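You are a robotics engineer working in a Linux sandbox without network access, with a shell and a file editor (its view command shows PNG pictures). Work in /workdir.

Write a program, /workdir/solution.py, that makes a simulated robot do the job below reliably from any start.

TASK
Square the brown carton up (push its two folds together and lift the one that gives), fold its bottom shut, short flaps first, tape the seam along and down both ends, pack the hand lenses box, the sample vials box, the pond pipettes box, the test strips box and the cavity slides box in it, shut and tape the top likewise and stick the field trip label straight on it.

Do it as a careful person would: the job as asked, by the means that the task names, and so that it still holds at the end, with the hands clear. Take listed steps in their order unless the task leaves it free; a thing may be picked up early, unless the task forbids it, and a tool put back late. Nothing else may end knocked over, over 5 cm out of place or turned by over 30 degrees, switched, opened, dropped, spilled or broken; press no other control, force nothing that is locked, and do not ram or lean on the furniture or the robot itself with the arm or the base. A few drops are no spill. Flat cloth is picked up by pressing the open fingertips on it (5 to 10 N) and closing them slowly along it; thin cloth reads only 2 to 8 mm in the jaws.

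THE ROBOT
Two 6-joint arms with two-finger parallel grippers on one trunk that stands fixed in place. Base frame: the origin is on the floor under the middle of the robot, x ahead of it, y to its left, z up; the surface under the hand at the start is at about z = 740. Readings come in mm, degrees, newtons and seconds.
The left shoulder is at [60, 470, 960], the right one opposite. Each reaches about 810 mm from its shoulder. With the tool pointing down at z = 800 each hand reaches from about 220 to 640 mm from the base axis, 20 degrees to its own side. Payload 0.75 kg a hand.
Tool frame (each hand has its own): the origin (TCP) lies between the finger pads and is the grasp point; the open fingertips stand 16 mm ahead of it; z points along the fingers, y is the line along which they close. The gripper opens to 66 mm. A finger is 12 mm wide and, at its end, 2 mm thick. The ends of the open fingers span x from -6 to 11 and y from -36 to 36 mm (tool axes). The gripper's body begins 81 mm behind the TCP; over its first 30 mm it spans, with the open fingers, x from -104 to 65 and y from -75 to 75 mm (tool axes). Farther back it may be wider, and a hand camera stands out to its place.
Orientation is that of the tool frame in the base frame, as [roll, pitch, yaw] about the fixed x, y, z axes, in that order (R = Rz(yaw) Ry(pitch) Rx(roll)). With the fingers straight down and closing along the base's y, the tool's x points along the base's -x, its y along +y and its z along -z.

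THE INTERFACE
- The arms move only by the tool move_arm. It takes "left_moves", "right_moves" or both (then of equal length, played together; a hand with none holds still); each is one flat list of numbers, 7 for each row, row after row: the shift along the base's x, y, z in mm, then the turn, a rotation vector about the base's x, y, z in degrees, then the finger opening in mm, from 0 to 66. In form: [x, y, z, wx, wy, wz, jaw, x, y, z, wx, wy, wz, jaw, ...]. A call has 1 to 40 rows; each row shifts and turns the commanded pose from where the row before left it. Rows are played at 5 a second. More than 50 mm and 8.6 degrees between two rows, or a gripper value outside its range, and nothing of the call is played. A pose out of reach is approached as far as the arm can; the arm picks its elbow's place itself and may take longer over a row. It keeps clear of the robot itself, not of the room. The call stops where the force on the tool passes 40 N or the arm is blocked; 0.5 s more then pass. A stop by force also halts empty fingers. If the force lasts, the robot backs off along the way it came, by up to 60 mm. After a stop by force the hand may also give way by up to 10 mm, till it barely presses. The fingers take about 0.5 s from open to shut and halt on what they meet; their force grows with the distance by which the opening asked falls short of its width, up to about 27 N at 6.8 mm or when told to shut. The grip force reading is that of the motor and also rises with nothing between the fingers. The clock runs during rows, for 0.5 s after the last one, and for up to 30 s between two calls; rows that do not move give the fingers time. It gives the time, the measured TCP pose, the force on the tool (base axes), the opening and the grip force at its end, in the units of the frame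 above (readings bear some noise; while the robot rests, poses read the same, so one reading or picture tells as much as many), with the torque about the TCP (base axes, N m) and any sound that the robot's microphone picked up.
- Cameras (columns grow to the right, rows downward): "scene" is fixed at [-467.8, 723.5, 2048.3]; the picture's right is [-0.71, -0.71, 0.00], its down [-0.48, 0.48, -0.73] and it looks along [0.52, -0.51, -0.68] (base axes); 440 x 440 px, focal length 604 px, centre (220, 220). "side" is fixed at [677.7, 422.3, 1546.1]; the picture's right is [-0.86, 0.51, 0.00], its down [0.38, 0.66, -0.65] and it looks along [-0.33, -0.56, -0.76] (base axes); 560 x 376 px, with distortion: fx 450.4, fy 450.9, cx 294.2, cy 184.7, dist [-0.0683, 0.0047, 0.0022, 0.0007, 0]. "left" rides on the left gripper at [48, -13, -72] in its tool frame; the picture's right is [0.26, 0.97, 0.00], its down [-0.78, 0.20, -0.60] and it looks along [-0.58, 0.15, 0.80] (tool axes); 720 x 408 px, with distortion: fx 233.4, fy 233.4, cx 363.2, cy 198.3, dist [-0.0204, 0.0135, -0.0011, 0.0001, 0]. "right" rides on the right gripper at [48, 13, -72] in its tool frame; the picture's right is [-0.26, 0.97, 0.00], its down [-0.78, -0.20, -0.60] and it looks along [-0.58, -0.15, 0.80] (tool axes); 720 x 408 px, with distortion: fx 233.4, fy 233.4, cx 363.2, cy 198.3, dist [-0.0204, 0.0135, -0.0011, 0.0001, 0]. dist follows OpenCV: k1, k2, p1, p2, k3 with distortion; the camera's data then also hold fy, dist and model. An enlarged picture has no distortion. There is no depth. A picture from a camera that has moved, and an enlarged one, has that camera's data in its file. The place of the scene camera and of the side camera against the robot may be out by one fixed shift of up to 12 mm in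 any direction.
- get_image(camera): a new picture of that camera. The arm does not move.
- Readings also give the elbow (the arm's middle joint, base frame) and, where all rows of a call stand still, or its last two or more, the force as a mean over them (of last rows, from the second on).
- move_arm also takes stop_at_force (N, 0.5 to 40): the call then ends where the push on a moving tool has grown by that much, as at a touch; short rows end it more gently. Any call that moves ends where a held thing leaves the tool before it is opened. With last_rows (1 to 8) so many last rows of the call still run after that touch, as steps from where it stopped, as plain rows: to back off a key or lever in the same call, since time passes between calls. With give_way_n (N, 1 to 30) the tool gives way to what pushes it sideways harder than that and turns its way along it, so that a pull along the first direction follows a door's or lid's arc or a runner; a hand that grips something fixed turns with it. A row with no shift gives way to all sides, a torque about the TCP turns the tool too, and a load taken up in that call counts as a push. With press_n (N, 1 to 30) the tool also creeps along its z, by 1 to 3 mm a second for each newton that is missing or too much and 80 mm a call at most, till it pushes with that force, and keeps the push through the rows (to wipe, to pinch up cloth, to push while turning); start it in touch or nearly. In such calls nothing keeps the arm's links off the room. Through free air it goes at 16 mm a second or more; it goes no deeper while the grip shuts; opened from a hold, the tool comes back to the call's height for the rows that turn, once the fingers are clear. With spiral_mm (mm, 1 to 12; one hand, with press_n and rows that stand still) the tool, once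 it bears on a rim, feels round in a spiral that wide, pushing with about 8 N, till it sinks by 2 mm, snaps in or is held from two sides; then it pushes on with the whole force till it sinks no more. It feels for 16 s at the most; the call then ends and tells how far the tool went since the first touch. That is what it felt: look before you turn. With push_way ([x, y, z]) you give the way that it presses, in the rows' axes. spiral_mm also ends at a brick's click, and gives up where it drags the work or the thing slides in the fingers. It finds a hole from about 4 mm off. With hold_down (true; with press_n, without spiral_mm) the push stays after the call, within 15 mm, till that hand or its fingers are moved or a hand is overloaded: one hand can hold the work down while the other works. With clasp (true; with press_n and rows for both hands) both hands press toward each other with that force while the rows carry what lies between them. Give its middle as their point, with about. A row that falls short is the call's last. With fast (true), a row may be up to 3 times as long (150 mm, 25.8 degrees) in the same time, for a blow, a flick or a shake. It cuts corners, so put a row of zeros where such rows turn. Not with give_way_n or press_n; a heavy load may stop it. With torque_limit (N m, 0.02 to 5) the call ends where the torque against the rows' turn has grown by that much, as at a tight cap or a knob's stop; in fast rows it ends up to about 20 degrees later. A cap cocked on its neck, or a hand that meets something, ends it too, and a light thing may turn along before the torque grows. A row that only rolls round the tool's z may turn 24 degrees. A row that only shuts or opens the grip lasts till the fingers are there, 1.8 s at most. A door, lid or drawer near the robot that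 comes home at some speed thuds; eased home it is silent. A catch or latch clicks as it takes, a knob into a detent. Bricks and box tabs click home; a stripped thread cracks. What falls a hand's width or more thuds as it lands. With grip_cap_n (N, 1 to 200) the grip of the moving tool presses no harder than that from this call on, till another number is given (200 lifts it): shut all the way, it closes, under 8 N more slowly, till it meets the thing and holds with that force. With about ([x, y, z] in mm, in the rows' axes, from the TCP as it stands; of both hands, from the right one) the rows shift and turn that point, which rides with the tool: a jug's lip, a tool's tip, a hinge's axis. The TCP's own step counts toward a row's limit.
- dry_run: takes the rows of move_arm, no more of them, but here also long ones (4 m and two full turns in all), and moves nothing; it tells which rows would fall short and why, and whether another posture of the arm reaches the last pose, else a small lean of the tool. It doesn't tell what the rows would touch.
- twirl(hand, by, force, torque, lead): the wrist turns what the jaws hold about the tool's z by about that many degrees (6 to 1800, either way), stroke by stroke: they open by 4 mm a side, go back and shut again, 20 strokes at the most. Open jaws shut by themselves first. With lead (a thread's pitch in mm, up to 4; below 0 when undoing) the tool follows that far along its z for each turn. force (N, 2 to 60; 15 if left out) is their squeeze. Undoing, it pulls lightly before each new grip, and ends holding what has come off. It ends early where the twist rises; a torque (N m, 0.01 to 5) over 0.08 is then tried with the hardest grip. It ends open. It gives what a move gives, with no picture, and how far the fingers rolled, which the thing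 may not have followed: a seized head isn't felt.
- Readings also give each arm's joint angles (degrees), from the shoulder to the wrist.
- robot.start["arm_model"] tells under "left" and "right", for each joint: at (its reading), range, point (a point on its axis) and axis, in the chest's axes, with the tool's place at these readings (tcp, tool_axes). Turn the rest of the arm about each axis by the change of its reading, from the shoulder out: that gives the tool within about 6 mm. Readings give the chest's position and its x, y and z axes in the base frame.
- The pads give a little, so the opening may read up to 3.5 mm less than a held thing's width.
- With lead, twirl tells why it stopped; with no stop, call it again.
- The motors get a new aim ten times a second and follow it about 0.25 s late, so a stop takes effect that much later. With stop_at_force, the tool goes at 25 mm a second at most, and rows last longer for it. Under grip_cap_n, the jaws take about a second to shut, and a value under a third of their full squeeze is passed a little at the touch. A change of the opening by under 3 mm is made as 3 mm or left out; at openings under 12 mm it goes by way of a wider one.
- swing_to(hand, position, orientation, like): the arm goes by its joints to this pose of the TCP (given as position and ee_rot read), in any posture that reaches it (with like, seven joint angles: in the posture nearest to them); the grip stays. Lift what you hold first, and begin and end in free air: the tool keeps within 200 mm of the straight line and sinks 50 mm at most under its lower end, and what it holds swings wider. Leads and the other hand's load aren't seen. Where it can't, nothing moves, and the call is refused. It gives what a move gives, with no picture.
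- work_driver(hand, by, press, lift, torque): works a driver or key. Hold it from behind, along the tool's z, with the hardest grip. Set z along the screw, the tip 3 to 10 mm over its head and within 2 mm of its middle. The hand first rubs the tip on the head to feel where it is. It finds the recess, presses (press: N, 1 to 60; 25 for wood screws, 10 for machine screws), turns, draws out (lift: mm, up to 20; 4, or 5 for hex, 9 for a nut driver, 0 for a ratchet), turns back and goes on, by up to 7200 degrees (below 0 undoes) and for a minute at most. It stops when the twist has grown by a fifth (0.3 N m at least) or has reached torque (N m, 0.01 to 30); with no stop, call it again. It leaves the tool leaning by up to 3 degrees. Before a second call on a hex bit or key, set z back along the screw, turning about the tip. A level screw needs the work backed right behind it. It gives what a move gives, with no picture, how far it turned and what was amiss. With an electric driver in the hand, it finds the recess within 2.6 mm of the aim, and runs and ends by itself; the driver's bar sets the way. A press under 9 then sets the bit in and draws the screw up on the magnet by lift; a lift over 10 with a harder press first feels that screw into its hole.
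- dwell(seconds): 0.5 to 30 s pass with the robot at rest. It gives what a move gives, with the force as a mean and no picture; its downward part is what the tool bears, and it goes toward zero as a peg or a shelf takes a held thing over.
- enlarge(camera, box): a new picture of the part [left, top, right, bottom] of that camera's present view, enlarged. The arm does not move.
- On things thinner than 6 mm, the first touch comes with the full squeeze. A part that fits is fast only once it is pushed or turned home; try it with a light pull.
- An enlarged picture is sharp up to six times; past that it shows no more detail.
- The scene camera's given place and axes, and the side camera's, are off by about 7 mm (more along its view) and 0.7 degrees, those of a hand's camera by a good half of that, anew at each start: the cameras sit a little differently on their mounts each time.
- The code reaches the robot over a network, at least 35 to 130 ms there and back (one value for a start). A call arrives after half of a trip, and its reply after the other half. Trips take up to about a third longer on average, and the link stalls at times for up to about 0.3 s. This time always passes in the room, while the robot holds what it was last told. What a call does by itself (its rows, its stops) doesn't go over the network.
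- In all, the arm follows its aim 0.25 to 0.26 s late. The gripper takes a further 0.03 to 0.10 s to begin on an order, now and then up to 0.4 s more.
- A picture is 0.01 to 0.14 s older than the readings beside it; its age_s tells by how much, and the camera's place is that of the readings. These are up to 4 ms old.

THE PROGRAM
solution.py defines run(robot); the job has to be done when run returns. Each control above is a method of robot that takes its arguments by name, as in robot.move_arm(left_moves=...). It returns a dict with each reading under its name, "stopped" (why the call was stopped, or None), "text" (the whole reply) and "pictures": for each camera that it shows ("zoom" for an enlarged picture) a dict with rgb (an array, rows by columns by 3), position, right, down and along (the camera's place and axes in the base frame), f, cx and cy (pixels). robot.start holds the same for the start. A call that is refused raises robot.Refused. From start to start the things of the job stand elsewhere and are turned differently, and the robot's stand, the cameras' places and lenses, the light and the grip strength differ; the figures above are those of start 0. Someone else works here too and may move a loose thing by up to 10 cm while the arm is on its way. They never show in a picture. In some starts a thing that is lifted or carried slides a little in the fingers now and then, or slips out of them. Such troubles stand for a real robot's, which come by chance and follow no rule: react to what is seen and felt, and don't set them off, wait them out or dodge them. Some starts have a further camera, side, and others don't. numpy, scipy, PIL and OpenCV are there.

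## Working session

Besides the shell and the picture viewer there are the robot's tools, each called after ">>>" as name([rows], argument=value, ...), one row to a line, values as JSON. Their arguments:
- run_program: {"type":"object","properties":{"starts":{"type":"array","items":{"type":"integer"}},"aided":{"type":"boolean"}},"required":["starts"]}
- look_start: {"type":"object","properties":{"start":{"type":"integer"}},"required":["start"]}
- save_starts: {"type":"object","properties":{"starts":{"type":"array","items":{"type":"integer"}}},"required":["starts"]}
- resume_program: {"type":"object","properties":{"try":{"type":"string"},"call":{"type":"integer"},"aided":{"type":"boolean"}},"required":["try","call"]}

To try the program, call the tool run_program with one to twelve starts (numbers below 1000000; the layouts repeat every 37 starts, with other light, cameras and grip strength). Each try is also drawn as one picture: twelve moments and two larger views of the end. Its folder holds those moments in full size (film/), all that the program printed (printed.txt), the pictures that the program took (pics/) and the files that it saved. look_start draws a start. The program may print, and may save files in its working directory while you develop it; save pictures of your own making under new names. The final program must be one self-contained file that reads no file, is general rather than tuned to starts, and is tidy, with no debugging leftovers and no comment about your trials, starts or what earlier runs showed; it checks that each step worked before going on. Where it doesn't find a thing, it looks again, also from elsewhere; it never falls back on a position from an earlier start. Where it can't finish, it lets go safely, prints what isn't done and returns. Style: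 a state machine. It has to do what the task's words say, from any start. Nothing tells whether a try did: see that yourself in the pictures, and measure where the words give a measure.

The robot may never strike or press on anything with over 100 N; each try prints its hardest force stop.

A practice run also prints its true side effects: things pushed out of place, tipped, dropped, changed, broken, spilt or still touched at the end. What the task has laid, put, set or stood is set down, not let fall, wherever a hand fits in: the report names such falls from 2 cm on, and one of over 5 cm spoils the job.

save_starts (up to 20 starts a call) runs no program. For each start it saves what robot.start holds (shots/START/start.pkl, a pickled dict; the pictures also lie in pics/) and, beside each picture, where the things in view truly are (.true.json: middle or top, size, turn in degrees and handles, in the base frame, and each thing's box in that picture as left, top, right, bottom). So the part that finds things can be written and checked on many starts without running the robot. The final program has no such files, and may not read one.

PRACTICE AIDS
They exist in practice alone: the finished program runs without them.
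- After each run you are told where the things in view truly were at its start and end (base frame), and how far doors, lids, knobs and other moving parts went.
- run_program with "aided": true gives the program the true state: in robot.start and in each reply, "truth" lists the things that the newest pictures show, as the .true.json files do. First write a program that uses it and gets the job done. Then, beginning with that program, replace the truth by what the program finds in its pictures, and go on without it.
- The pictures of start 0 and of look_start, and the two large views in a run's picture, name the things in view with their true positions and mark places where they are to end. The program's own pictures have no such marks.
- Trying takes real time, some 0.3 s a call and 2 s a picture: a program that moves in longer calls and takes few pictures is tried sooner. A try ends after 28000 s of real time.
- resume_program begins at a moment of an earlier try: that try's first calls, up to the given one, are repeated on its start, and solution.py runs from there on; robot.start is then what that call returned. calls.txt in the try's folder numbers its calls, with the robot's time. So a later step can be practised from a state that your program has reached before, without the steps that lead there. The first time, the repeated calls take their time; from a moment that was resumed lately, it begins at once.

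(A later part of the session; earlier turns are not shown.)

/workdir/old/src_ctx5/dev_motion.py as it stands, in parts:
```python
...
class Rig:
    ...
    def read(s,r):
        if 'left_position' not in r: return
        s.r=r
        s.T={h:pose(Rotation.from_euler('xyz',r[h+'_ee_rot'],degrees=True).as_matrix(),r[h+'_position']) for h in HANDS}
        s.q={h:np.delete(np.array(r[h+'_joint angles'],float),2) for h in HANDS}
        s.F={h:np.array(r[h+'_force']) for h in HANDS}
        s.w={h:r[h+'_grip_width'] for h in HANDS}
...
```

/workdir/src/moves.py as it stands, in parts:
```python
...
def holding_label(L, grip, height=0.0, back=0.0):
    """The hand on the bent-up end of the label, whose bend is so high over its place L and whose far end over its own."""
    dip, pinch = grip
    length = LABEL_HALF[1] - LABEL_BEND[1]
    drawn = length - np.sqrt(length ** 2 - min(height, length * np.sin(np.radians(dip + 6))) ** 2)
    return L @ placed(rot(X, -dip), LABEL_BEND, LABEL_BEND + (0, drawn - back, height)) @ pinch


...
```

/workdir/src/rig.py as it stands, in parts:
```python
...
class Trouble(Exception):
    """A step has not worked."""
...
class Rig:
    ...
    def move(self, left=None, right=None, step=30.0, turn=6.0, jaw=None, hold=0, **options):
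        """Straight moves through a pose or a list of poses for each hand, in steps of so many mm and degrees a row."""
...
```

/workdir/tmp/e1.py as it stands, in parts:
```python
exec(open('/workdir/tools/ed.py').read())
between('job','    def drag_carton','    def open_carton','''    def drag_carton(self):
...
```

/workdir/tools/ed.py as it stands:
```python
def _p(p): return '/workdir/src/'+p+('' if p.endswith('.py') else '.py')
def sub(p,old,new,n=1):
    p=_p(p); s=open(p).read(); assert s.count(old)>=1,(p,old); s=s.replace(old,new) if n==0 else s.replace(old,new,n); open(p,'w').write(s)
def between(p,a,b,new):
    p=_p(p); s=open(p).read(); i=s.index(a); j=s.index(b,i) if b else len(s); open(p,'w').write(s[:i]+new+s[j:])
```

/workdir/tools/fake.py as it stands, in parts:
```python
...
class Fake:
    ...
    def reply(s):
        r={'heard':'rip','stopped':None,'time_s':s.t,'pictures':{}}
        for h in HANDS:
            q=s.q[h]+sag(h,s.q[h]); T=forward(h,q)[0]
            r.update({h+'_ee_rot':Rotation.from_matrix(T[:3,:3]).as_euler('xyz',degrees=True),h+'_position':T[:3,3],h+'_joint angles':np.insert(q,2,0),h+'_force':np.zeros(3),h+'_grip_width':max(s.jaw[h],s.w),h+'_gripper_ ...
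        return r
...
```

```bash
cd /workdir && sed -n 975,1095p src/job.py; cat src/rig.py
```

```text
    # The label

    def plan_label(self):
        """A hand, a grip and a side of the seam that serve at the feeder and on the carton."""
        B, fingers = self.carton.rim, hand_skin(LABEL_JAW)
        at_feeder, at_carton = self.things("label"), self.things()
        for grip in label_grips():
            taking = [round_label(self.label, grip, 45), round_label(self.label, grip), holding_label(self.label, grip, 85, 45)]
            if min(clearance(apply(T, fingers), at_feeder) for T in taking) < 3:
                continue
            for hand, w in itertools.product(HANDS[::-1], (34, -34)):
                L = label_place(B, hand, w)
                laying = [holding_label(L, grip, 100), holding_label(L, grip), holding_label(L, grip, 40, 50)]
                pressing = [on_label(OTHER[hand], L, y, z) for y, z in ((90, 60), (-6, 0))]
                if (min(best_posture(*way)[1] for way in ((hand, taking), (hand, laying), (OTHER[hand], pressing))) > 3
                        and clearance(apply(laying[1], HAND_SKIN), at_carton) > 5):
                    return hand, grip, w
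        raise Trouble("no hand can take the label")

    def fetch_label(self):
        """Pinches the end of the label that stands out from the feeder, and peels the label off."""
        rig = self.rig
        self.park(*HANDS)
        self.label = before = self.find_level("label", self.label)
        hand, grip, w = self.plan_label()
        log("   label plan", hand, w, grip[0], grip[1][:3, 2] * 10)  # dev
        self.begin(hand, [round_label(before, grip, back) for back in (45, 0)], LABEL_JAW)
        self.busy.add(hand)
        self.label = L = self.find_level("label", before)
        if gap(before, L)[0] > 14:
            raise Trouble("the label is not where it was")
        rig.move(**{hand: [round_label(L, grip, back) for back in (20, 0)]}, step=8, hold=1)
        rig.settle(hand)
        rig.move(**{hand: holding_label(L, grip, 2)}, jaw={hand: 14}, step=4, hold=1)
        rig.grip(hand, SHUT, grip_cap_n=FULL_GRIP_N)
        peek_label(self, hand)  # dev
        rig.move(**{hand: [holding_label(L, grip, *at) for at in ((15, 2), (45, 20), (85, 45))]}, step=8)
        self.eyes.glance(L[:3, 3], 300)
        if self.eyes.label_at(L) is not None:
            raise Trouble("the label is still on the feeder")
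        self.label_plan, self.load[hand] = (hand, grip, w), apply(inverse(grip[1]), skin(-LABEL_HALF - 12 * Z, LABEL_HALF))
        return "lay_label"

    def lay_label(self):
        """Lays the label on the carton, far end first."""
        rig, (hand, grip, w) = self.rig, self.label_plan
        L, other = label_place(self.carton.rim, hand, w), OTHER[hand]
        self.busy.add(hand)
        self.begin(hand, [holding_label(L, grip, height) for height in (100, 0)])
        self.begin(other, [on_label(other, L, y, z) for y, z in ((90, 60), (-6, 0))], SHUT)
        L = label_place(self.confirm_carton(flaps=0.0), hand, w)
        pinch = self.find("label", lambda: self.eyes.label_in_hand(hand, grip[1]), rig.arms[hand].pose[:3, 3], 260)
        grip = grip[0], pinch
        self.begin(other, [on_label(other, L, y, z) for y, z in ((90, 60), (-6, 0))], SHUT)
        rig.move(**{hand: holding_label(L, grip, 75)}, step=10, hold=1)
        rig.settle(hand)
        rig.move(**{hand: [holding_label(L, grip, height) for height in (60, 45, 30, 15, 3)]}, step=4, hold=1)
        self.label_plan = hand, grip, w
        peek_label(self, hand)  # dev
        return "press_label"

    def dab(self, hand, L, places):
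        for y in places:
            self.rig.move(**{hand: [self.rig.arms[hand].goal if y == places[0] else on_label(hand, L, y + 8, 10),
                                    on_label(hand, L, y, 10)]}, step=12)
            self.rig.move(**{hand: on_label(hand, L, y, force=8)}, step=5, hold=2)

    def press_label(self):
        """The other hand presses the label on and holds it while the fingers come free; they then press their end on."""
        rig, (hand, grip, w) = self.rig, self.label_plan
        L, other = label_place(self.carton.rim, hand, w), OTHER[hand]
        self.label_plan, self.stuck = None, inverse(self.carton.rim) @ L
        del self.load[hand]
        self.dab(other, L, (42, 26, 10, -5))
        rig.grip(hand, 12)
        rig.move(**{hand: [holding_label(L, grip, 1, back) for back in (8, 36)]}, step=3, hold=1)
        rig.move(**{hand: holding_label(L, grip, 40, 50)}, step=8)
        peek_label(self, hand)  # dev
        rig.move(**{other: [on_label(other, L, -5, 10), on_label(other, L, 60, 60)]}, step=12)
        self.busy.clear()
        self.park(other)
        self.begin(hand, [on_label(hand, L, -10, z) for z in (50, 0)], SHUT)
        self.dab(hand, L, (-10, -26, -42))
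        rig.move(**{hand: [on_label(hand, L, -42, z) for z in (10, 60)]}, step=12)
        return "check_label"

    def check_label(self):
        self.park(*HANDS)
        B = self.measure_carton(flaps=0.0)
        L = self.find("label", lambda: self.eyes.label_at(B @ self.stuck), B[:3, 3], 300)
        log("   label on carton", apply(inverse(B), L[:3, 3]), wrap(yaw_of(L) - yaw_of(B), 90))  # dev
        if abs(wrap(yaw_of(L) - yaw_of(B), 90)) < 5:
            self.done.add("stick the label on straight")
        return "tidy_up"

    def tidy_up(self):
        """Slides the gun back to its place, if it had to make way."""
        if np.linalg.norm(self.gun_shift) > 20:
            self.slide_gun(-self.gun_shift)
            self.park("right")
        if np.linalg.norm(self.gun_shift) > 25:
            raise Trouble("the gun is not back in its place")
        self.done.add("put the tape gun back")


HANDS = ("left", "right")
OPEN, SHUT = 66.0, 0.0
TIP = 16.0
TABLE = 740.0
LONGEST_ROW = 47.0, 8.2
FRICTION = vec(0.14, 0.75, 0.35, 0.22, 0.2, 0.17)


class Trouble(Exception):
    """A step has not worked."""


class Arm:
    """One arm: what its motors read, and where it truly is once its offsets are known."""

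    def __init__(self, hand, reply):
        self.hand = hand
        self.offsets = np.zeros(6)
        self.mount = np.eye(4)
        self.jaw = OPEN
        self.update(reply)
        self.restart()

    def update(self, reply):
        turn = Rotation.from_euler("xyz", reply[self.hand + "_ee_rot"], degrees=True).as_matrix()
        self.read = pose(turn, reply[self.hand + "_position"])
        rough = np.delete(np.array(reply[self.hand + "_joint angles"], float), 2)
        fine = nearest_posture(self.hand, self.read, rough)
        self.read_joints = fine if fine is not None and np.abs(fine - rough).max() < 0.3 else rough
        self.force = np.array(reply[self.hand + "_force"], float)  # dev
        self.width = reply[self.hand + "_grip_width"]
        self.squeeze = reply[self.hand + "_gripper_force"]  # dev

    def restart(self):
        """Takes the place where the arm stands as its command."""
        self.lead = np.zeros(6)
        self.aim = self.read_joints.copy()
        self.sent = self.aim - sag(self.hand, self.aim)
        self.told = forward(self.hand, self.sent)[0]

    def command(self, q):
        """The joint angles to command for these true ones."""
        return q - self.offsets - sag(self.hand, q)

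    def row_to(self, q):
        """The row that takes the command to these joint angles, rounded as the robot rounds it."""
        T = forward(self.hand, q)[0]
        shift, turn = (T - self.told)[:3, 3].round(1), rotvec(T[:3, :3] @ self.told[:3, :3].T).round(2)
        self.sent, self.told = q, pose(from_rotvec(turn) @ self.told[:3, :3], self.told[:3, 3] + shift)
        return [*shift.tolist(), *turn.tolist(), self.jaw]

    @property
    def joints(self):
        return self.read_joints + self.offsets

    @property
    def pose(self):
        return forward(self.hand, self.joints)[0]

    @property
    def goal_joints(self):
        return self.aim + self.offsets

    @property
    def goal(self):
        return forward(self.hand, self.goal_joints)[0]


class Rig:
    """The robot, moved in true poses."""

    def __init__(self, robot):
        self.robot = robot
        self.arms = {hand: Arm(hand, robot.start) for hand in HANDS}
        self.left, self.right = self.arms["left"], self.arms["right"]
        self.sounds, self.adrift = [], set()

    def call(self, name, **arguments):
        try:
            reply = getattr(self.robot, name)(**arguments)
        except self.robot.Refused as refusal:
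            raise Trouble(f"a call was refused: {refusal}") from None
        if "left_position" in reply:
            for arm in self.arms.values():
                arm.update(reply)
        self.sounds += re.findall("[a-z]+", str(reply.get("heard", "")))
        return reply

    def play(self, tracks, **options):
        """Plays lists of joint angles, as the motors count them; it bears with rows that fall a little short."""
        arms, rows = [self.arms[hand] for hand in tracks], []
        last = np.array([arm.sent for arm in arms])
        for ends in map(np.array, zip(*tracks.values())):
            gaps = [gap(forward(hand, a)[0], forward(hand, b)[0]) for hand, a, b in zip(tracks, last, ends)]
            rows += list(np.linspace(last, ends, 2 + int(np.max(np.array(gaps) / LONGEST_ROW)))[1:])
            last = ends
        moves = {arm.hand + "_moves": [arm.row_to(row[k]) for row in rows] for k, arm in enumerate(arms)}
        played, lacking = 0, 0.0
        while played < len(rows):
            reply = self.call("move_arm", **{key: sum(part[played:played + 40], []) for key, part in moves.items()}, **options)
            why = next((str(value) for key, value in reply.items() if "out of reach" in key), "")
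            short = re.search(r"row (\d+).*short by ([\d.]+) mm and ([\d.]+) degrees", why)
            if why or reply["stopped"]:
                lacking += max(float(short[2]), 2 * float(short[3]), 1.0) if short and not reply["stopped"] else np.inf
                self.adrift.update(tracks)
            if lacking > 8:
                for arm in arms:
                    arm.restart()
                raise Trouble(f"a move fell short: {reply['stopped'] or why}")
            played += int(short[1]) if short else 40

    def drive(self, tracks, hold=0, **options):
        """Plays lists of true joint angles, each joint commanded ahead by what its friction costs."""
        sent = {}
        for hand, track in tracks.items():
            arm, rows = self.arms[hand], []
            last = arm.goal_joints
            for q in track + [track[-1]] * hold:
                arm.lead = np.clip(arm.lead + 2 * (q - last), -FRICTION, FRICTION)
                arm.aim, last = q - arm.offsets, q
                rows.append(arm.command(q) + arm.lead)
            sent[hand] = rows
        self.play(sent, **options)

    def renew(self, hand):
        """Gives a hand in free air its command anew, since a move that falls short leaves that known only roughly."""
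        arm = self.arms[hand]
        self.adrift.discard(hand)
        angles = Rotation.from_matrix(arm.told[:3, :3]).as_euler("xyz", degrees=True)
        self.call("swing_to", hand=hand, position=arm.told[:3, 3].tolist(), orientation=angles.tolist(),
                  like=np.insert(arm.sent, 2, 0).tolist())

    def move(self, left=None, right=None, step=30.0, turn=6.0, jaw=None, hold=0, **options):
        """Straight moves through a pose or a list of poses for each hand, in steps of so many mm and degrees a row."""
        paths = {hand: [p] if isinstance(p, np.ndarray) else list(p)
                 for hand, p in zip(HANDS, (left, right)) if p is not None}
        for hand, opening in (jaw or {}).items():
            self.arms[hand].jaw = float(opening)
            paths.setdefault(hand, [self.arms[hand].goal])
        tracks = {hand: [self.arms[hand].goal_joints] for hand in paths}
        at = {hand: self.arms[hand].goal for hand in paths}
        for leg in range(max(len(path) for path in paths.values())):
            to = {hand: path[min(leg, len(path) - 1)] for hand, path in paths.items()}
            gaps = np.array([gap(at[hand], to[hand]) for hand in paths]) / (step, turn)
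            count = max(1, int(np.ceil(gaps.max() - 1e-6)))
            for hand, track in tracks.items():
                for k in range(1, count + 1):
                    q = nearest_posture(hand, blend(at[hand], to[hand], k / count), track[-1])
                    if q is None or np.any(q < JOINT_LOW - 3) or np.any(q > JOINT_HIGH + 3):
                        raise Trouble(f"the {hand} arm cannot reach {to[hand][:3, 3].round()}")
                    track.append(q)
            at = to
        self.drive({hand: track[1:] for hand, track in tracks.items()}, hold, **options)

    def sweep(self, ways, hold=0):
        """Moves arms by their joints through lists of true postures."""
        tracks = {hand: [self.arms[hand].goal_joints] for hand in ways}
        for ends in zip(*ways.values()):
            count = 1.0
            for (hand, track), end in zip(tracks.items(), ends):
                poses = [forward(hand, q)[0] for q in np.linspace(track[-1], end, 13)]
                gaps = np.array([gap(A, B) for A, B in zip(poses, poses[1:])]) / (38.0, 6.5)
                count = max(count, 12 * gaps.max(), np.abs(end - track[-1]).max() / 9.0)
            for track, end in zip(tracks.values(), ends):
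                track += list(np.linspace(track[-1], end, int(np.ceil(count)) + 1)[1:])
        self.drive({hand: track[1:] for hand, track in tracks.items()}, hold)

    def settle(self, *hands, tries=2, within=1.0):
        """Works off what the hands still lack of their goals."""
        for _ in range(tries):
            tracks = {}
            for hand in hands:
                arm = self.arms[hand]
                distance = gap(arm.pose, arm.goal)[0]
                if distance > 20:
                    arm.restart()
                    raise Trouble(f"something holds the {hand} hand up")
                if distance > within:
                    lack = np.clip(arm.goal_joints - arm.joints, -1.5, 1.5)
                    arm.lead = arm.lead + lack
                    tracks[hand] = [arm.sent + lack]
            if not tracks:
                return
            self.play(tracks)

    def grip(self, hand, opening, rows=3, **options):
        arm = self.arms[hand]
        arm.jaw = float(opening)
        self.play({hand: [arm.sent] * rows}, **options)
        return arm.width

    def look(self, camera, box=None):
        if box is None:
            picture = self.call("get_image", camera=camera)["pictures"][camera]
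        else:
            picture = self.call("enlarge", camera=camera, box=[int(v) for v in box])["pictures"]["zoom"]
        return View(picture, self.arms.get(camera))
```

```bash
cd /workdir && grep -h "TROUBLE.*left the tool" runs/*/log.txt | awk '{print $3}' | sort | uniq -c; grep -l "TROUBLE fetch_label.*left the tool" runs/*/log.txt; grep -l "== lay_label" runs/*/log.txt | wc -l; grep -n "LABEL_JAW\|def round_label\|def holding_label\|def label_grips" -A0 src/*.py; sed -n '/^def label_grips/,/^def label_place/p' src/moves.py; sed -n 1,112p src/job.py
```

```text
     11 clear_site
      3 fetch_gun
      2 fetch_label
     20 pack_boxes
      3 put_gun_back
runs/160_start7404/log.txt
48
src/job.py:980:        B, fingers = self.carton.rim, hand_skin(LABEL_JAW)
--
src/job.py:1002:        self.begin(hand, [round_label(before, grip, back) for back in (45, 0)], LABEL_JAW)
--
src/moves.py:3:BOX_GRIP_N, GUN_SWING_N, FULL_GRIP_N, LABEL_JAW = 12, 15, 200, 32.0
--
src/moves.py:172:def label_grips():
--
src/moves.py:184:def round_label(L, grip, back=0.0):
--
src/moves.py:189:def holding_label(L, grip, height=0.0, back=0.0):
def label_grips():
    """Ways to pinch the label's free end, the plainest first: how far that is bent up, and the tool in its frame."""
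    ways = itertools.product((30, 38, 46, 54, 62), (0, 15, -15, 30, -30, 45, -45), (90, -90))
    for dip, swerve, roll in sorted(ways, key=lambda way: abs(way[0] - 44) / 8 + abs(way[1]) / 12):
        yield dip, placed(aimed(90 + swerve, 0, roll), FINGERTIP, LABEL_PINCH)


def label_place(B, hand, w):


STEPS = ("square the carton up", "fold the bottom shut", "tape the bottom", *(f"pack the {name} box" for name in BOXES),
         "fold the top shut", "tape the top", "stick the label on straight", "put the tape gun back")
MOST_TRIES = 6
FARTHEST_BOX = 610
FOLD_HEIGHTS = (3.5, 4.5), (3.0, 5.3), (3.5, 3.7)


class Job(Worker):
    """The states of the job; each returns the name of the next one."""

    def __init__(self, rig, eyes):
        super().__init__(rig, eyes)
        self.done, self.tries = set(), collections.Counter()
        self.stances, self.carried, self.packed = ["lying"], {}, {}
        self.hang, self.trim, self.firmer, self.aside = None, np.zeros(3), 0, 0
        self.gun_place, self.gun_shift, self.unchecked_tape = None, np.zeros(3), False
        self.label_plan, self.stuck = None, None

    def run(self, state="survey"):
        while state:
            mark(self, state)  # dev
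            try:
                state = getattr(self, state)()
            except (Trouble, ValueError, IndexError, ArithmeticError, cv2.error) as trouble:
                print(f"{state}: {trouble}")
                failed(self, state, trouble)  # dev
                self.tries[state, len(self.done)] += 1
                tired = self.tries[state, len(self.done)] >= MOST_TRIES
                state = None if state == "give_up" else "give_up" if tired else "take_stock"
        undone = [step for step in STEPS if step not in self.done]
        print("Not done: " + ", ".join(undone) if undone else "The job is done.")

    # After a step that has not worked

    def let_go(self):
        """Puts back what the hands hold and takes them away from the work."""
        for hand in HANDS[::-1]:
            if self.label_plan and self.label_plan[0] == hand:
                continue
            if hand in self.carried:
                self.return_box(hand)
            elif hand == "right" and self.hang is not None:
                self.return_gun()
            else:
                self.draw_back(hand)
            self.busy.discard(hand)
            if hand == "right":
                with contextlib.suppress(Trouble):
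                    self.park(hand)
        self.rig.adrift.update(HANDS)
        self.park(*HANDS)

    def give_up(self):
        self.let_go()

    def take_stock(self):
        """Looks how things stand and picks the state to go on with."""
        self.let_go()
        if self.edge is None:
            return "survey"
        guesses = [self.carton.but(stance=stance) for stance in self.stances]
        guesses += [guess.opened(angle) for guess in guesses if guess.stance == "lying" for angle in (2.0, 35.0, 82.0)]
        doubts = dict(flaps=0.0) if "tape the top" in self.done else dict(opening=25.0, flaps=25.0)
        self.find_carton(*guesses, size=560, **doubts)
        middle = self.carton.pose[:3, 3]
        for hand in sorted(set(HANDS) - self.busy):
            any(self.look_out(hand, T) for T in lookouts(hand, middle))
        self.eyes.glance(middle, 560)
        self.carton = self.eyes.carton(self.carton, **doubts) or self.carton
        if self.stances[:2] == ["upright", "bottom up"] and self.carton.stance == "upright":
            unturned = self.carton.but(stance="bottom up")
            self.carton = self.carton if "the seam" in self.eyes.bare_places(unturned) else unturned
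        self.park(*HANDS)
        self.stances, flaps, end = [self.carton.stance], self.carton.upper, self.carton.end
        for name in list(self.boxes):
            self.find_box(name)
        if self.label_plan:
            return "lay_label"
        if self.gun_place is not None:
            return "recover_gun"
        if self.carton.stance == "lying":
            return "clear_site"
        if self.misplaced():
            return "bring_back"
        if self.unchecked_tape:
            return "check_tape"
        if f"tape the {end}" in self.done:
            if end == "bottom":
                return "turn_upright"
            return "fetch_label" if self.stuck is None else "check_label"
        if end == "top" and self.boxes:
            return "splay_flaps"
        if f"fold the {end} shut" in self.done or min(flaps["near"], flaps["far"]) > 35:
            return "hold_flaps"
        if flaps["near"] > 25:
            return "fold_near_flap"
        return "brace_carton" if end == "bottom" else "fold_short_flaps"

    def misplaced(self):
        """Whether the carton stands too far from its site; after several failed steps, less will do."""
        carton, stage = self.carton, len(self.done)
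        distance, turn = gap(carton.pose, carton.but(**self.site(carton.stance)).pose)
        slack = 1.0 if sum(count for (_, at), count in self.tries.items() if at == stage) < 3 else 0.45
        shutting = f"tape the {carton.end}" not in self.done and not (carton.end == "top" and self.boxes)
        beyond = shutting and best_posture("left", [holding_down(carton.rim, 12, 0, -12 * Z)])[1] < 1
        return self.tries["bring_back", stage] < 3 and (distance > 35 * slack or turn > 12 * slack or beyond)

    def bring_back(self):
        self.tries["bring_back", len(self.done)] += 1
        self.make_room()
```

```bash
cd /workdir && cp -r src old/src_ctx19a && cat tools/mk.sh && python3 - <<'E'
exec(open('tools/ed.py').read())
sub('rig','''    """A step has not worked."""

''','''    """A step has not worked."""


class Slip(Trouble):
    """Something that was between the fingers has left them."""

''')
sub('rig','''                raise Trouble(f"a move fell short: {reply['stopped'] or why}")''',
'''                kind = Slip if "left the tool" in str(reply["stopped"]) else Trouble
                raise kind(f"a move fell short: {reply['stopped'] or why}")''')
sub('job','''        rig.move(**{hand: holding_label(L, grip, 2)}, jaw={hand: 14}, step=4, hold=1)
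''','''        for _ in range(3):
            # The label may brush both fingers as they bend it up, which stops the move like a slip.
            with contextlib.suppress(Slip):
                rig.move(**{hand: holding_label(L, grip, 2)}, jaw={hand: 14}, step=4, hold=1)
                break
''')
E
sed -n '/^def start/,$p' src/dev.py
```

```text
#!/bin/bash
# build dev solution.py: mk.sh 'python args for start()'  or  mk.sh exp/X.py
cd /workdir/src; cat head.py kin.py rig.py view.py room.py model.py moves.py sight.py shapes.py eyes.py worker.py job.py dev.py > ../solution.py; cd ..
if [ -f "$1" ]; then cat "$1" >> solution.py; else printf 'def run(robot):\n    play(*start(robot,%s))\n' "$1" >> solution.py; fi
python3 -c "import ast;ast.parse(open('solution.py').read())"; python3 -m pyflakes solution.py 2>/dev/null | grep undefined
def start(robot,run=None,n=None,state=None,quiet=True,**dev):
    DEV.update(dev); os.makedirs('pics',exist_ok=True); g=DevRig(robot); g.quiet=quiet; e=DevEyes(g); job=Job(g,e)
    if dev.get('noside'): e.lenses.pop('side',None)
    if run:
        d=pickle.load(open(f'/workdir/runs/{run}/state_{n}.pkl','rb')); g.n=DEV['loaded']=n; g.truth=d['truth']
        for h in HANDS: g.arms[h].__dict__.update(d['arms'][h])
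        job.__dict__.update(d['job']); job.tries.clear(); job.carton=ascarton(d['carton']); e.__dict__.update(d['eyes']); e.lenses={c:asview(v) for c,v in d['lenses'].items()}; state=state or d['state']
    return job,state or 'survey'
def play(job,state):
    try: job.run(state)
    except Stop: pass
```

```bash
cd /workdir && tools/mk.sh "run='160_start7404',n=770,quiet=False,halt=14,peek=1"; tail -2 solution.py
```

```text
def run(robot):
    play(*start(robot,run='160_start7404',n=770,quiet=False,halt=14,peek=1))
```

>>> resume_program(try="160_start7404", call=770, aided=true)

```text
start 7404: the program ran to its end; ended at 1160 s after 68 calls; force stops 0; side effects: none; picture: runs/161_start7404/film.png
truly, at the start (base frame, mm): brown carton middle [386.0, -146.0, 743.0], turned -72.0 degrees; hand lenses box middle [314.0, 55.0, 756.0], turned 19.0 degrees; brown carton inside top [348.0, -158.0, 815.0], turned -72.0 degrees; sample vials box middle [539.0, 153.0, 757.0], turned 14.0 degrees; pond pipettes box middle [361.0, 176.0, 754.0], turned 9.0 degrees; test strips box middle [380.0, 287.0, 753.0], turned 52.0 degrees; cavity slides box middle [492.0, 39.0, 751.0], turned -151.0 degrees; field trip label middle [596.0, -66.0, 815.0], turned -79.0 degrees; brown carton left wall middle [375.0, -112.0, 750.0], turned to 2.0 degrees (shut 90.0, open 0.0); brown carton front bottom flap middle [308.0, -170.0, 743.0], turned to 0.0 degrees (shut 90.0, open 0.0); brown carton left bottom flap middle [301.0, -136.0, 750.0], turned to 0.0 degrees (shut 90.0, open 0.0); brown carton back wall middle [429.0, -279.0, 752.0], turned to 178.0 degrees (shut 90.0, open 0.0); brown carton back bottom flap middle [351.0, -304.0, 752.0],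 turned to 0.0 degrees (shut 90.0, open 0.0); brown carton left top flap middle [449.0, -88.0, 750.0], turned to 0.0 degrees (shut 90.0, open 0.0); brown carton front top flap middle [463.0, -121.0, 743.0], turned to 0.0 degrees (shut 90.0, open 0.0); brown carton back top flap middle [506.0, -254.0, 752.0], turned to 0.0 degrees (shut 90.0, open 0.0)
truly, at the end (base frame, mm): brown carton middle [452.0, -151.0, 789.0], turned -93.0 degrees; hand lenses box middle [379.0, -108.0, 765.0], turned 177.0 degrees; brown carton inside top [380.0, -148.0, 749.0], turned -93.0 degrees; sample vials box middle [375.0, -181.0, 765.0], turned 178.0 degrees; pond pipettes box middle [375.0, -146.0, 795.0], turned 177.0 degrees; test strips box middle [364.0, -93.0, 794.0], turned 177.0 degrees; cavity slides box middle [359.0, -196.0, 794.0], turned 177.0 degrees; field trip label middle [412.0, -149.0, 837.0], turned -2.0 degrees; red tape gun middle [392.0, -568.0, 769.0], turned -2.0 degrees; brown carton right top flap middle [375.0, -222.0, 831.0], turned to 90.0 degrees (shut 90.0, open 0.0); brown carton right wall middle [375.0, -257.0, 789.0], turned to 87.7 degrees (shut 90.0, open 0.0); brown carton back top flap middle [344.0, -152.0, 834.0], turned to 90.2 degrees (shut 90.0, open 0.0); brown carton front top flap middle [416.0, -149.0, 834.0], turned to 90.3 degrees (shut 90.0, open 0.0); brown carton back wall middle [308.0, -150.0, 789.0], turned to 92.3 degrees (shut 90.0, open 0.0)
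truly, parts that move: brown carton left wall turns from 90 (shut) to 0 (open) degrees: 2 at the start, 2 to 135 on the way, 87.7 at the end; brown carton front bottom flap turns from 90 (shut) to 0 (open) degrees: 0 at the start, -2.3 to 90.4 on the way, 90 at the end; brown carton left bottom flap turns from 90 (shut) to 0 (open) degrees: 0 at the start, -0.9 to 105.1 on the way, 89.7 at the end; brown carton back wall turns from 90 (shut) to 0 (open) degrees: 178 at the start, 45 to 178 on the way, 92.3 at the end; brown carton back bottom flap turns from 90 (shut) to 0 (open) degrees: 0 at the start, -11.4 to 90.3 on the way, 90 at the end; brown carton left top flap turns from 90 (shut) to 0 (open) degrees: 0 at the start, -62.6 to 107.5 on the way, 90 at the end; brown carton front top flap turns from 90 (shut) to 0 (open) degrees: 0 at the start, -102.2 to 90.3 on the way, 90.3 at the end; brown carton back top flap turns from 90 (shut) to 0 (open) degrees: 0 at the start, -74.7 to 90.4 on the way, 90.2 at the end
The job is done.
```

```bash
cd /workdir && head -24 runs/161_start7404/log.txt | cut -c1-220; grep -h "label on" runs/161*/log.txt; for r in runs/160_*; do echo "## $r"; grep -h "TROUBLE\|  tape \|label on carton" $r/log.txt | cut -c1-150; done
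```

```text
== fetch_label 770 t0
771 t1072 l p[ 302.   404.8 1083.4] e[-1.6  0.1  0.7] F[ 4. -2.  3.] w65.9 
772 t1077 r p[ 310.6 -492.1 1082.4] e[-0.6 -0.2 -0.3] F[ 1.  0. -4.] w65.7 
   field trip l #776 LRscsi 105 0.44 d1.1 [597.5 -71.8 818.2 -79.2] | err [ 0.3 -0.6  3.2  0.6] 
   label plan right 34 54 [ 0. 10.  0.]
777 t1082 r p[522.9 -87.9 868.1] e[-3.7  2.5  0.1] F[-7. -7.  1.] w31.7 
   field trip l #781 LRscsi 141 0.59 d0.9 [598.2 -72.8 818.1 -78.7] | err [ 1.  -1.7  3.1  1.1] 
782 t1084 r p[552.5 -87.5 830.1] e[-1.  -0.6 -1.4] F[-9. -8.  4.] w31.7 
783 t1085 r p[553.8 -86.  830.8] e[ 0.4  0.9 -0.7] F[-6. -7.  3.] w31.7 
784 t1086 r p[554.  -86.5 830.7] e[ 0.6  0.4 -0.8] F[-8. -7.  2.] w31.7 
785 t1087 r p[557.2 -85.5 842. ] e[-4.4 -0.2 -7.6] F[4. 4. 1.] w12.9 stopped in row 4 (right hand): the held thing left the tool; the commanded pose is now the measured one
786 t1089 r p[561.  -85.3 846.6] e[-0.6 -0.  -3.1] F[ 1.  2. -4.] w12.9 
787 t1090 r p[563.  -84.9 848.8] e[ 1.5  0.4 -0.9] F[ 4.  6. -1.] w0.0 
   LABEL 788 w 0.0 tip [571.6 -78.1 835.4] e [ 1.5  0.4 -0.9] [604.2 -70.3 829. ] yaw -80 tilt 1 [815.0, 844.0]
789 t1093 r p[548.6 -87.4 925.8] e[-1.6  0.1 -6.9] F[ 2.  1. -6.] w0.0 
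   field trip l #793 LRscsi 20 0.08 d1.8 NONE | true [573.1 -75.8 878. ] -78.79 61
== lay_label 793 t0
794 t1097 r p[ 413.7 -160.8  963.8] e[ 0.1 -0.6 -2.2] F[ 9.  6. -2.] w0.0 
795 t1102 l p[404.9 -56.3 906.1] e[-0.8 -0.4 -3.2] F[-6.  7.  2.] w0.0 
   C #799 LRscsi 312 0.64 d0.7 up [ 373.3 -153.7  -93.3   87.3] [90 90 90 90] | err [-1.8 -0.5  0.3 -0.4] [90 90 90 90] 
   label held #803 LRscsi 66 0.46 d1.2 [-0.1 -1.1 -3.8  3.6 -0.5]
804 t1104 l p[405.2 -57.7 906.9] e[ 1.3 -1.2 -2.5] F[ 4. -3.  2.] w0.0 
805 t1106 r p[ 412.6 -159.6  934.9] e[-0.5 -0.9 -3.1] F[1. 0. 4.] w0.0 
806 t1106 r p[ 412.3 -159.1  934.9] e[-0.9 -0.5 -3.1] F[-4. -2.  0.] w0.0 
   label on carton [-4.2 33.1  2.5] 0.54
## runs/160_start7401
!! TROUBLE put_gun_back 296 a move fell short: stopped in row 9 (right hand): the held thing left the tool; the commanded pose is now the measured one
   tape 58 60 61 61 61 62 61 62 62 62 63 64 65 67 67 67 68 70 72 27 26 26 26 25 25 27 55 53 54 58 58 60 59
   tape 55 55 54 52 52 53 52 53 54 56 57 58 61 61 63 65 65 66 65 63 49 34 36 37 38 40 51 51 53 53 53 53 56
   label on carton [ -9.2 -33.6   2.5] -0.06
## runs/160_start7404
   tape 68 69 68 69 68 67 67 67 67 66 65 66 67 66 76 78 78 68 61 19 19 20 19 20 20 20 54 52 52 54 53 59 59
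   tape 66 66 69 75 74 74 74 73 74 76 77 77 78 77 77 77 78 79 69 18 17 15 15 16 16 16 58 58 60 64 66 66 70
!! TROUBLE fetch_label 785 a move fell short: stopped in row 5 (right hand): the held thing left the tool; the commanded pose is now the measured one
!! TROUBLE fetch_label 815 a move fell short: stopped in row 5 (right hand): the held thing left the tool; the commanded pose is now the measured one
   label on carton [-2.6 33.4  2.5] 0.54
## runs/160_start7412
!! TROUBLE clear_site 84 a move fell short: stopped in row 6 (left hand): the held thing left the tool; the commanded pose is now the measured one
   tape 79 77 76 74 73 71 69 68 69 69 68 68 68 69 70 69 68 67 68 32 33 32 35 36 34 35 64 64 64 63 63 64 66
   tape 77 77 76 73 71 69 68 68 69 70 69 69 69 69 69 68 69 69 60 20 19 19 18 18 17 18 65 64 64 64 65 67 69
   label on carton [ 1.8 34.5  2.5] 0.26
## runs/160_start7419
!! TROUBLE fetch_gun 211 a move fell short: stopped in row 12 (right hand): the held thing left the tool; the commanded pose is now the measured one
   tape 51 54 55 56 56 57 58 58 58 58 60 62 63 64 63 63 61 61 64 15 14 14 13 13 14 13 40 40 41 40 40 40 40
   tape 58 59 58 59 59 59 61 63 65 66 68 69 70 70 70 62 57 52 51 19 15 17 19 20 21 23 28 30 32 37 45 48 57
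   label on carton [-7.1 29.1  2.5] 0.11
## runs/160_start7426
!! TROUBLE clear_site 47 a move fell short: stopped in row 6 (left hand): the held thing left the tool; the commanded pose is now the measured one
   tape 46 47 48 49 49 49 50 51 53 73 75 75 77 78 78 73 53 52 53 17 17 17 17 17 17 18 57 56 55 53 53 54 53
   tape 78 77 75 74 72 72 72 72 72 73 75 76 76 76 76 76 76 76 63 28 30 31 32 35 35 37 62 61 62 62 66 69 72
   label on carton [-2.4 32.6  2.5] -0.04
## runs/160_start7429
!! TROUBLE clear_site 103 a move fell short: stopped in row 6 (left hand): the held thing left the tool; the commanded pose is now the measured one
   tape 80 81 81 80 78 76 75 74 74 73 74 74 75 75 75 74 74 74 74 22 21 20 21 20 20 20 74 74 73 73 75 75 76
   tape 95 80 79 77 76 75 75 74 74 75 75 76 76 75 74 75 74 73 74 27 27 28 29 29 29 30 75 72 71 69 72 70 72
   label on carton [-3.9 29.8  2.5] -2.02
```

```bash
cd /workdir && tools/mk.sh "halt=14,peek=1"; tail -2 solution.py; df -h /workdir | tail -1
```

```text
def run(robot):
    play(*start(robot,halt=14,peek=1))
/dev/vda        252G  5.7G   76G   7% /
```

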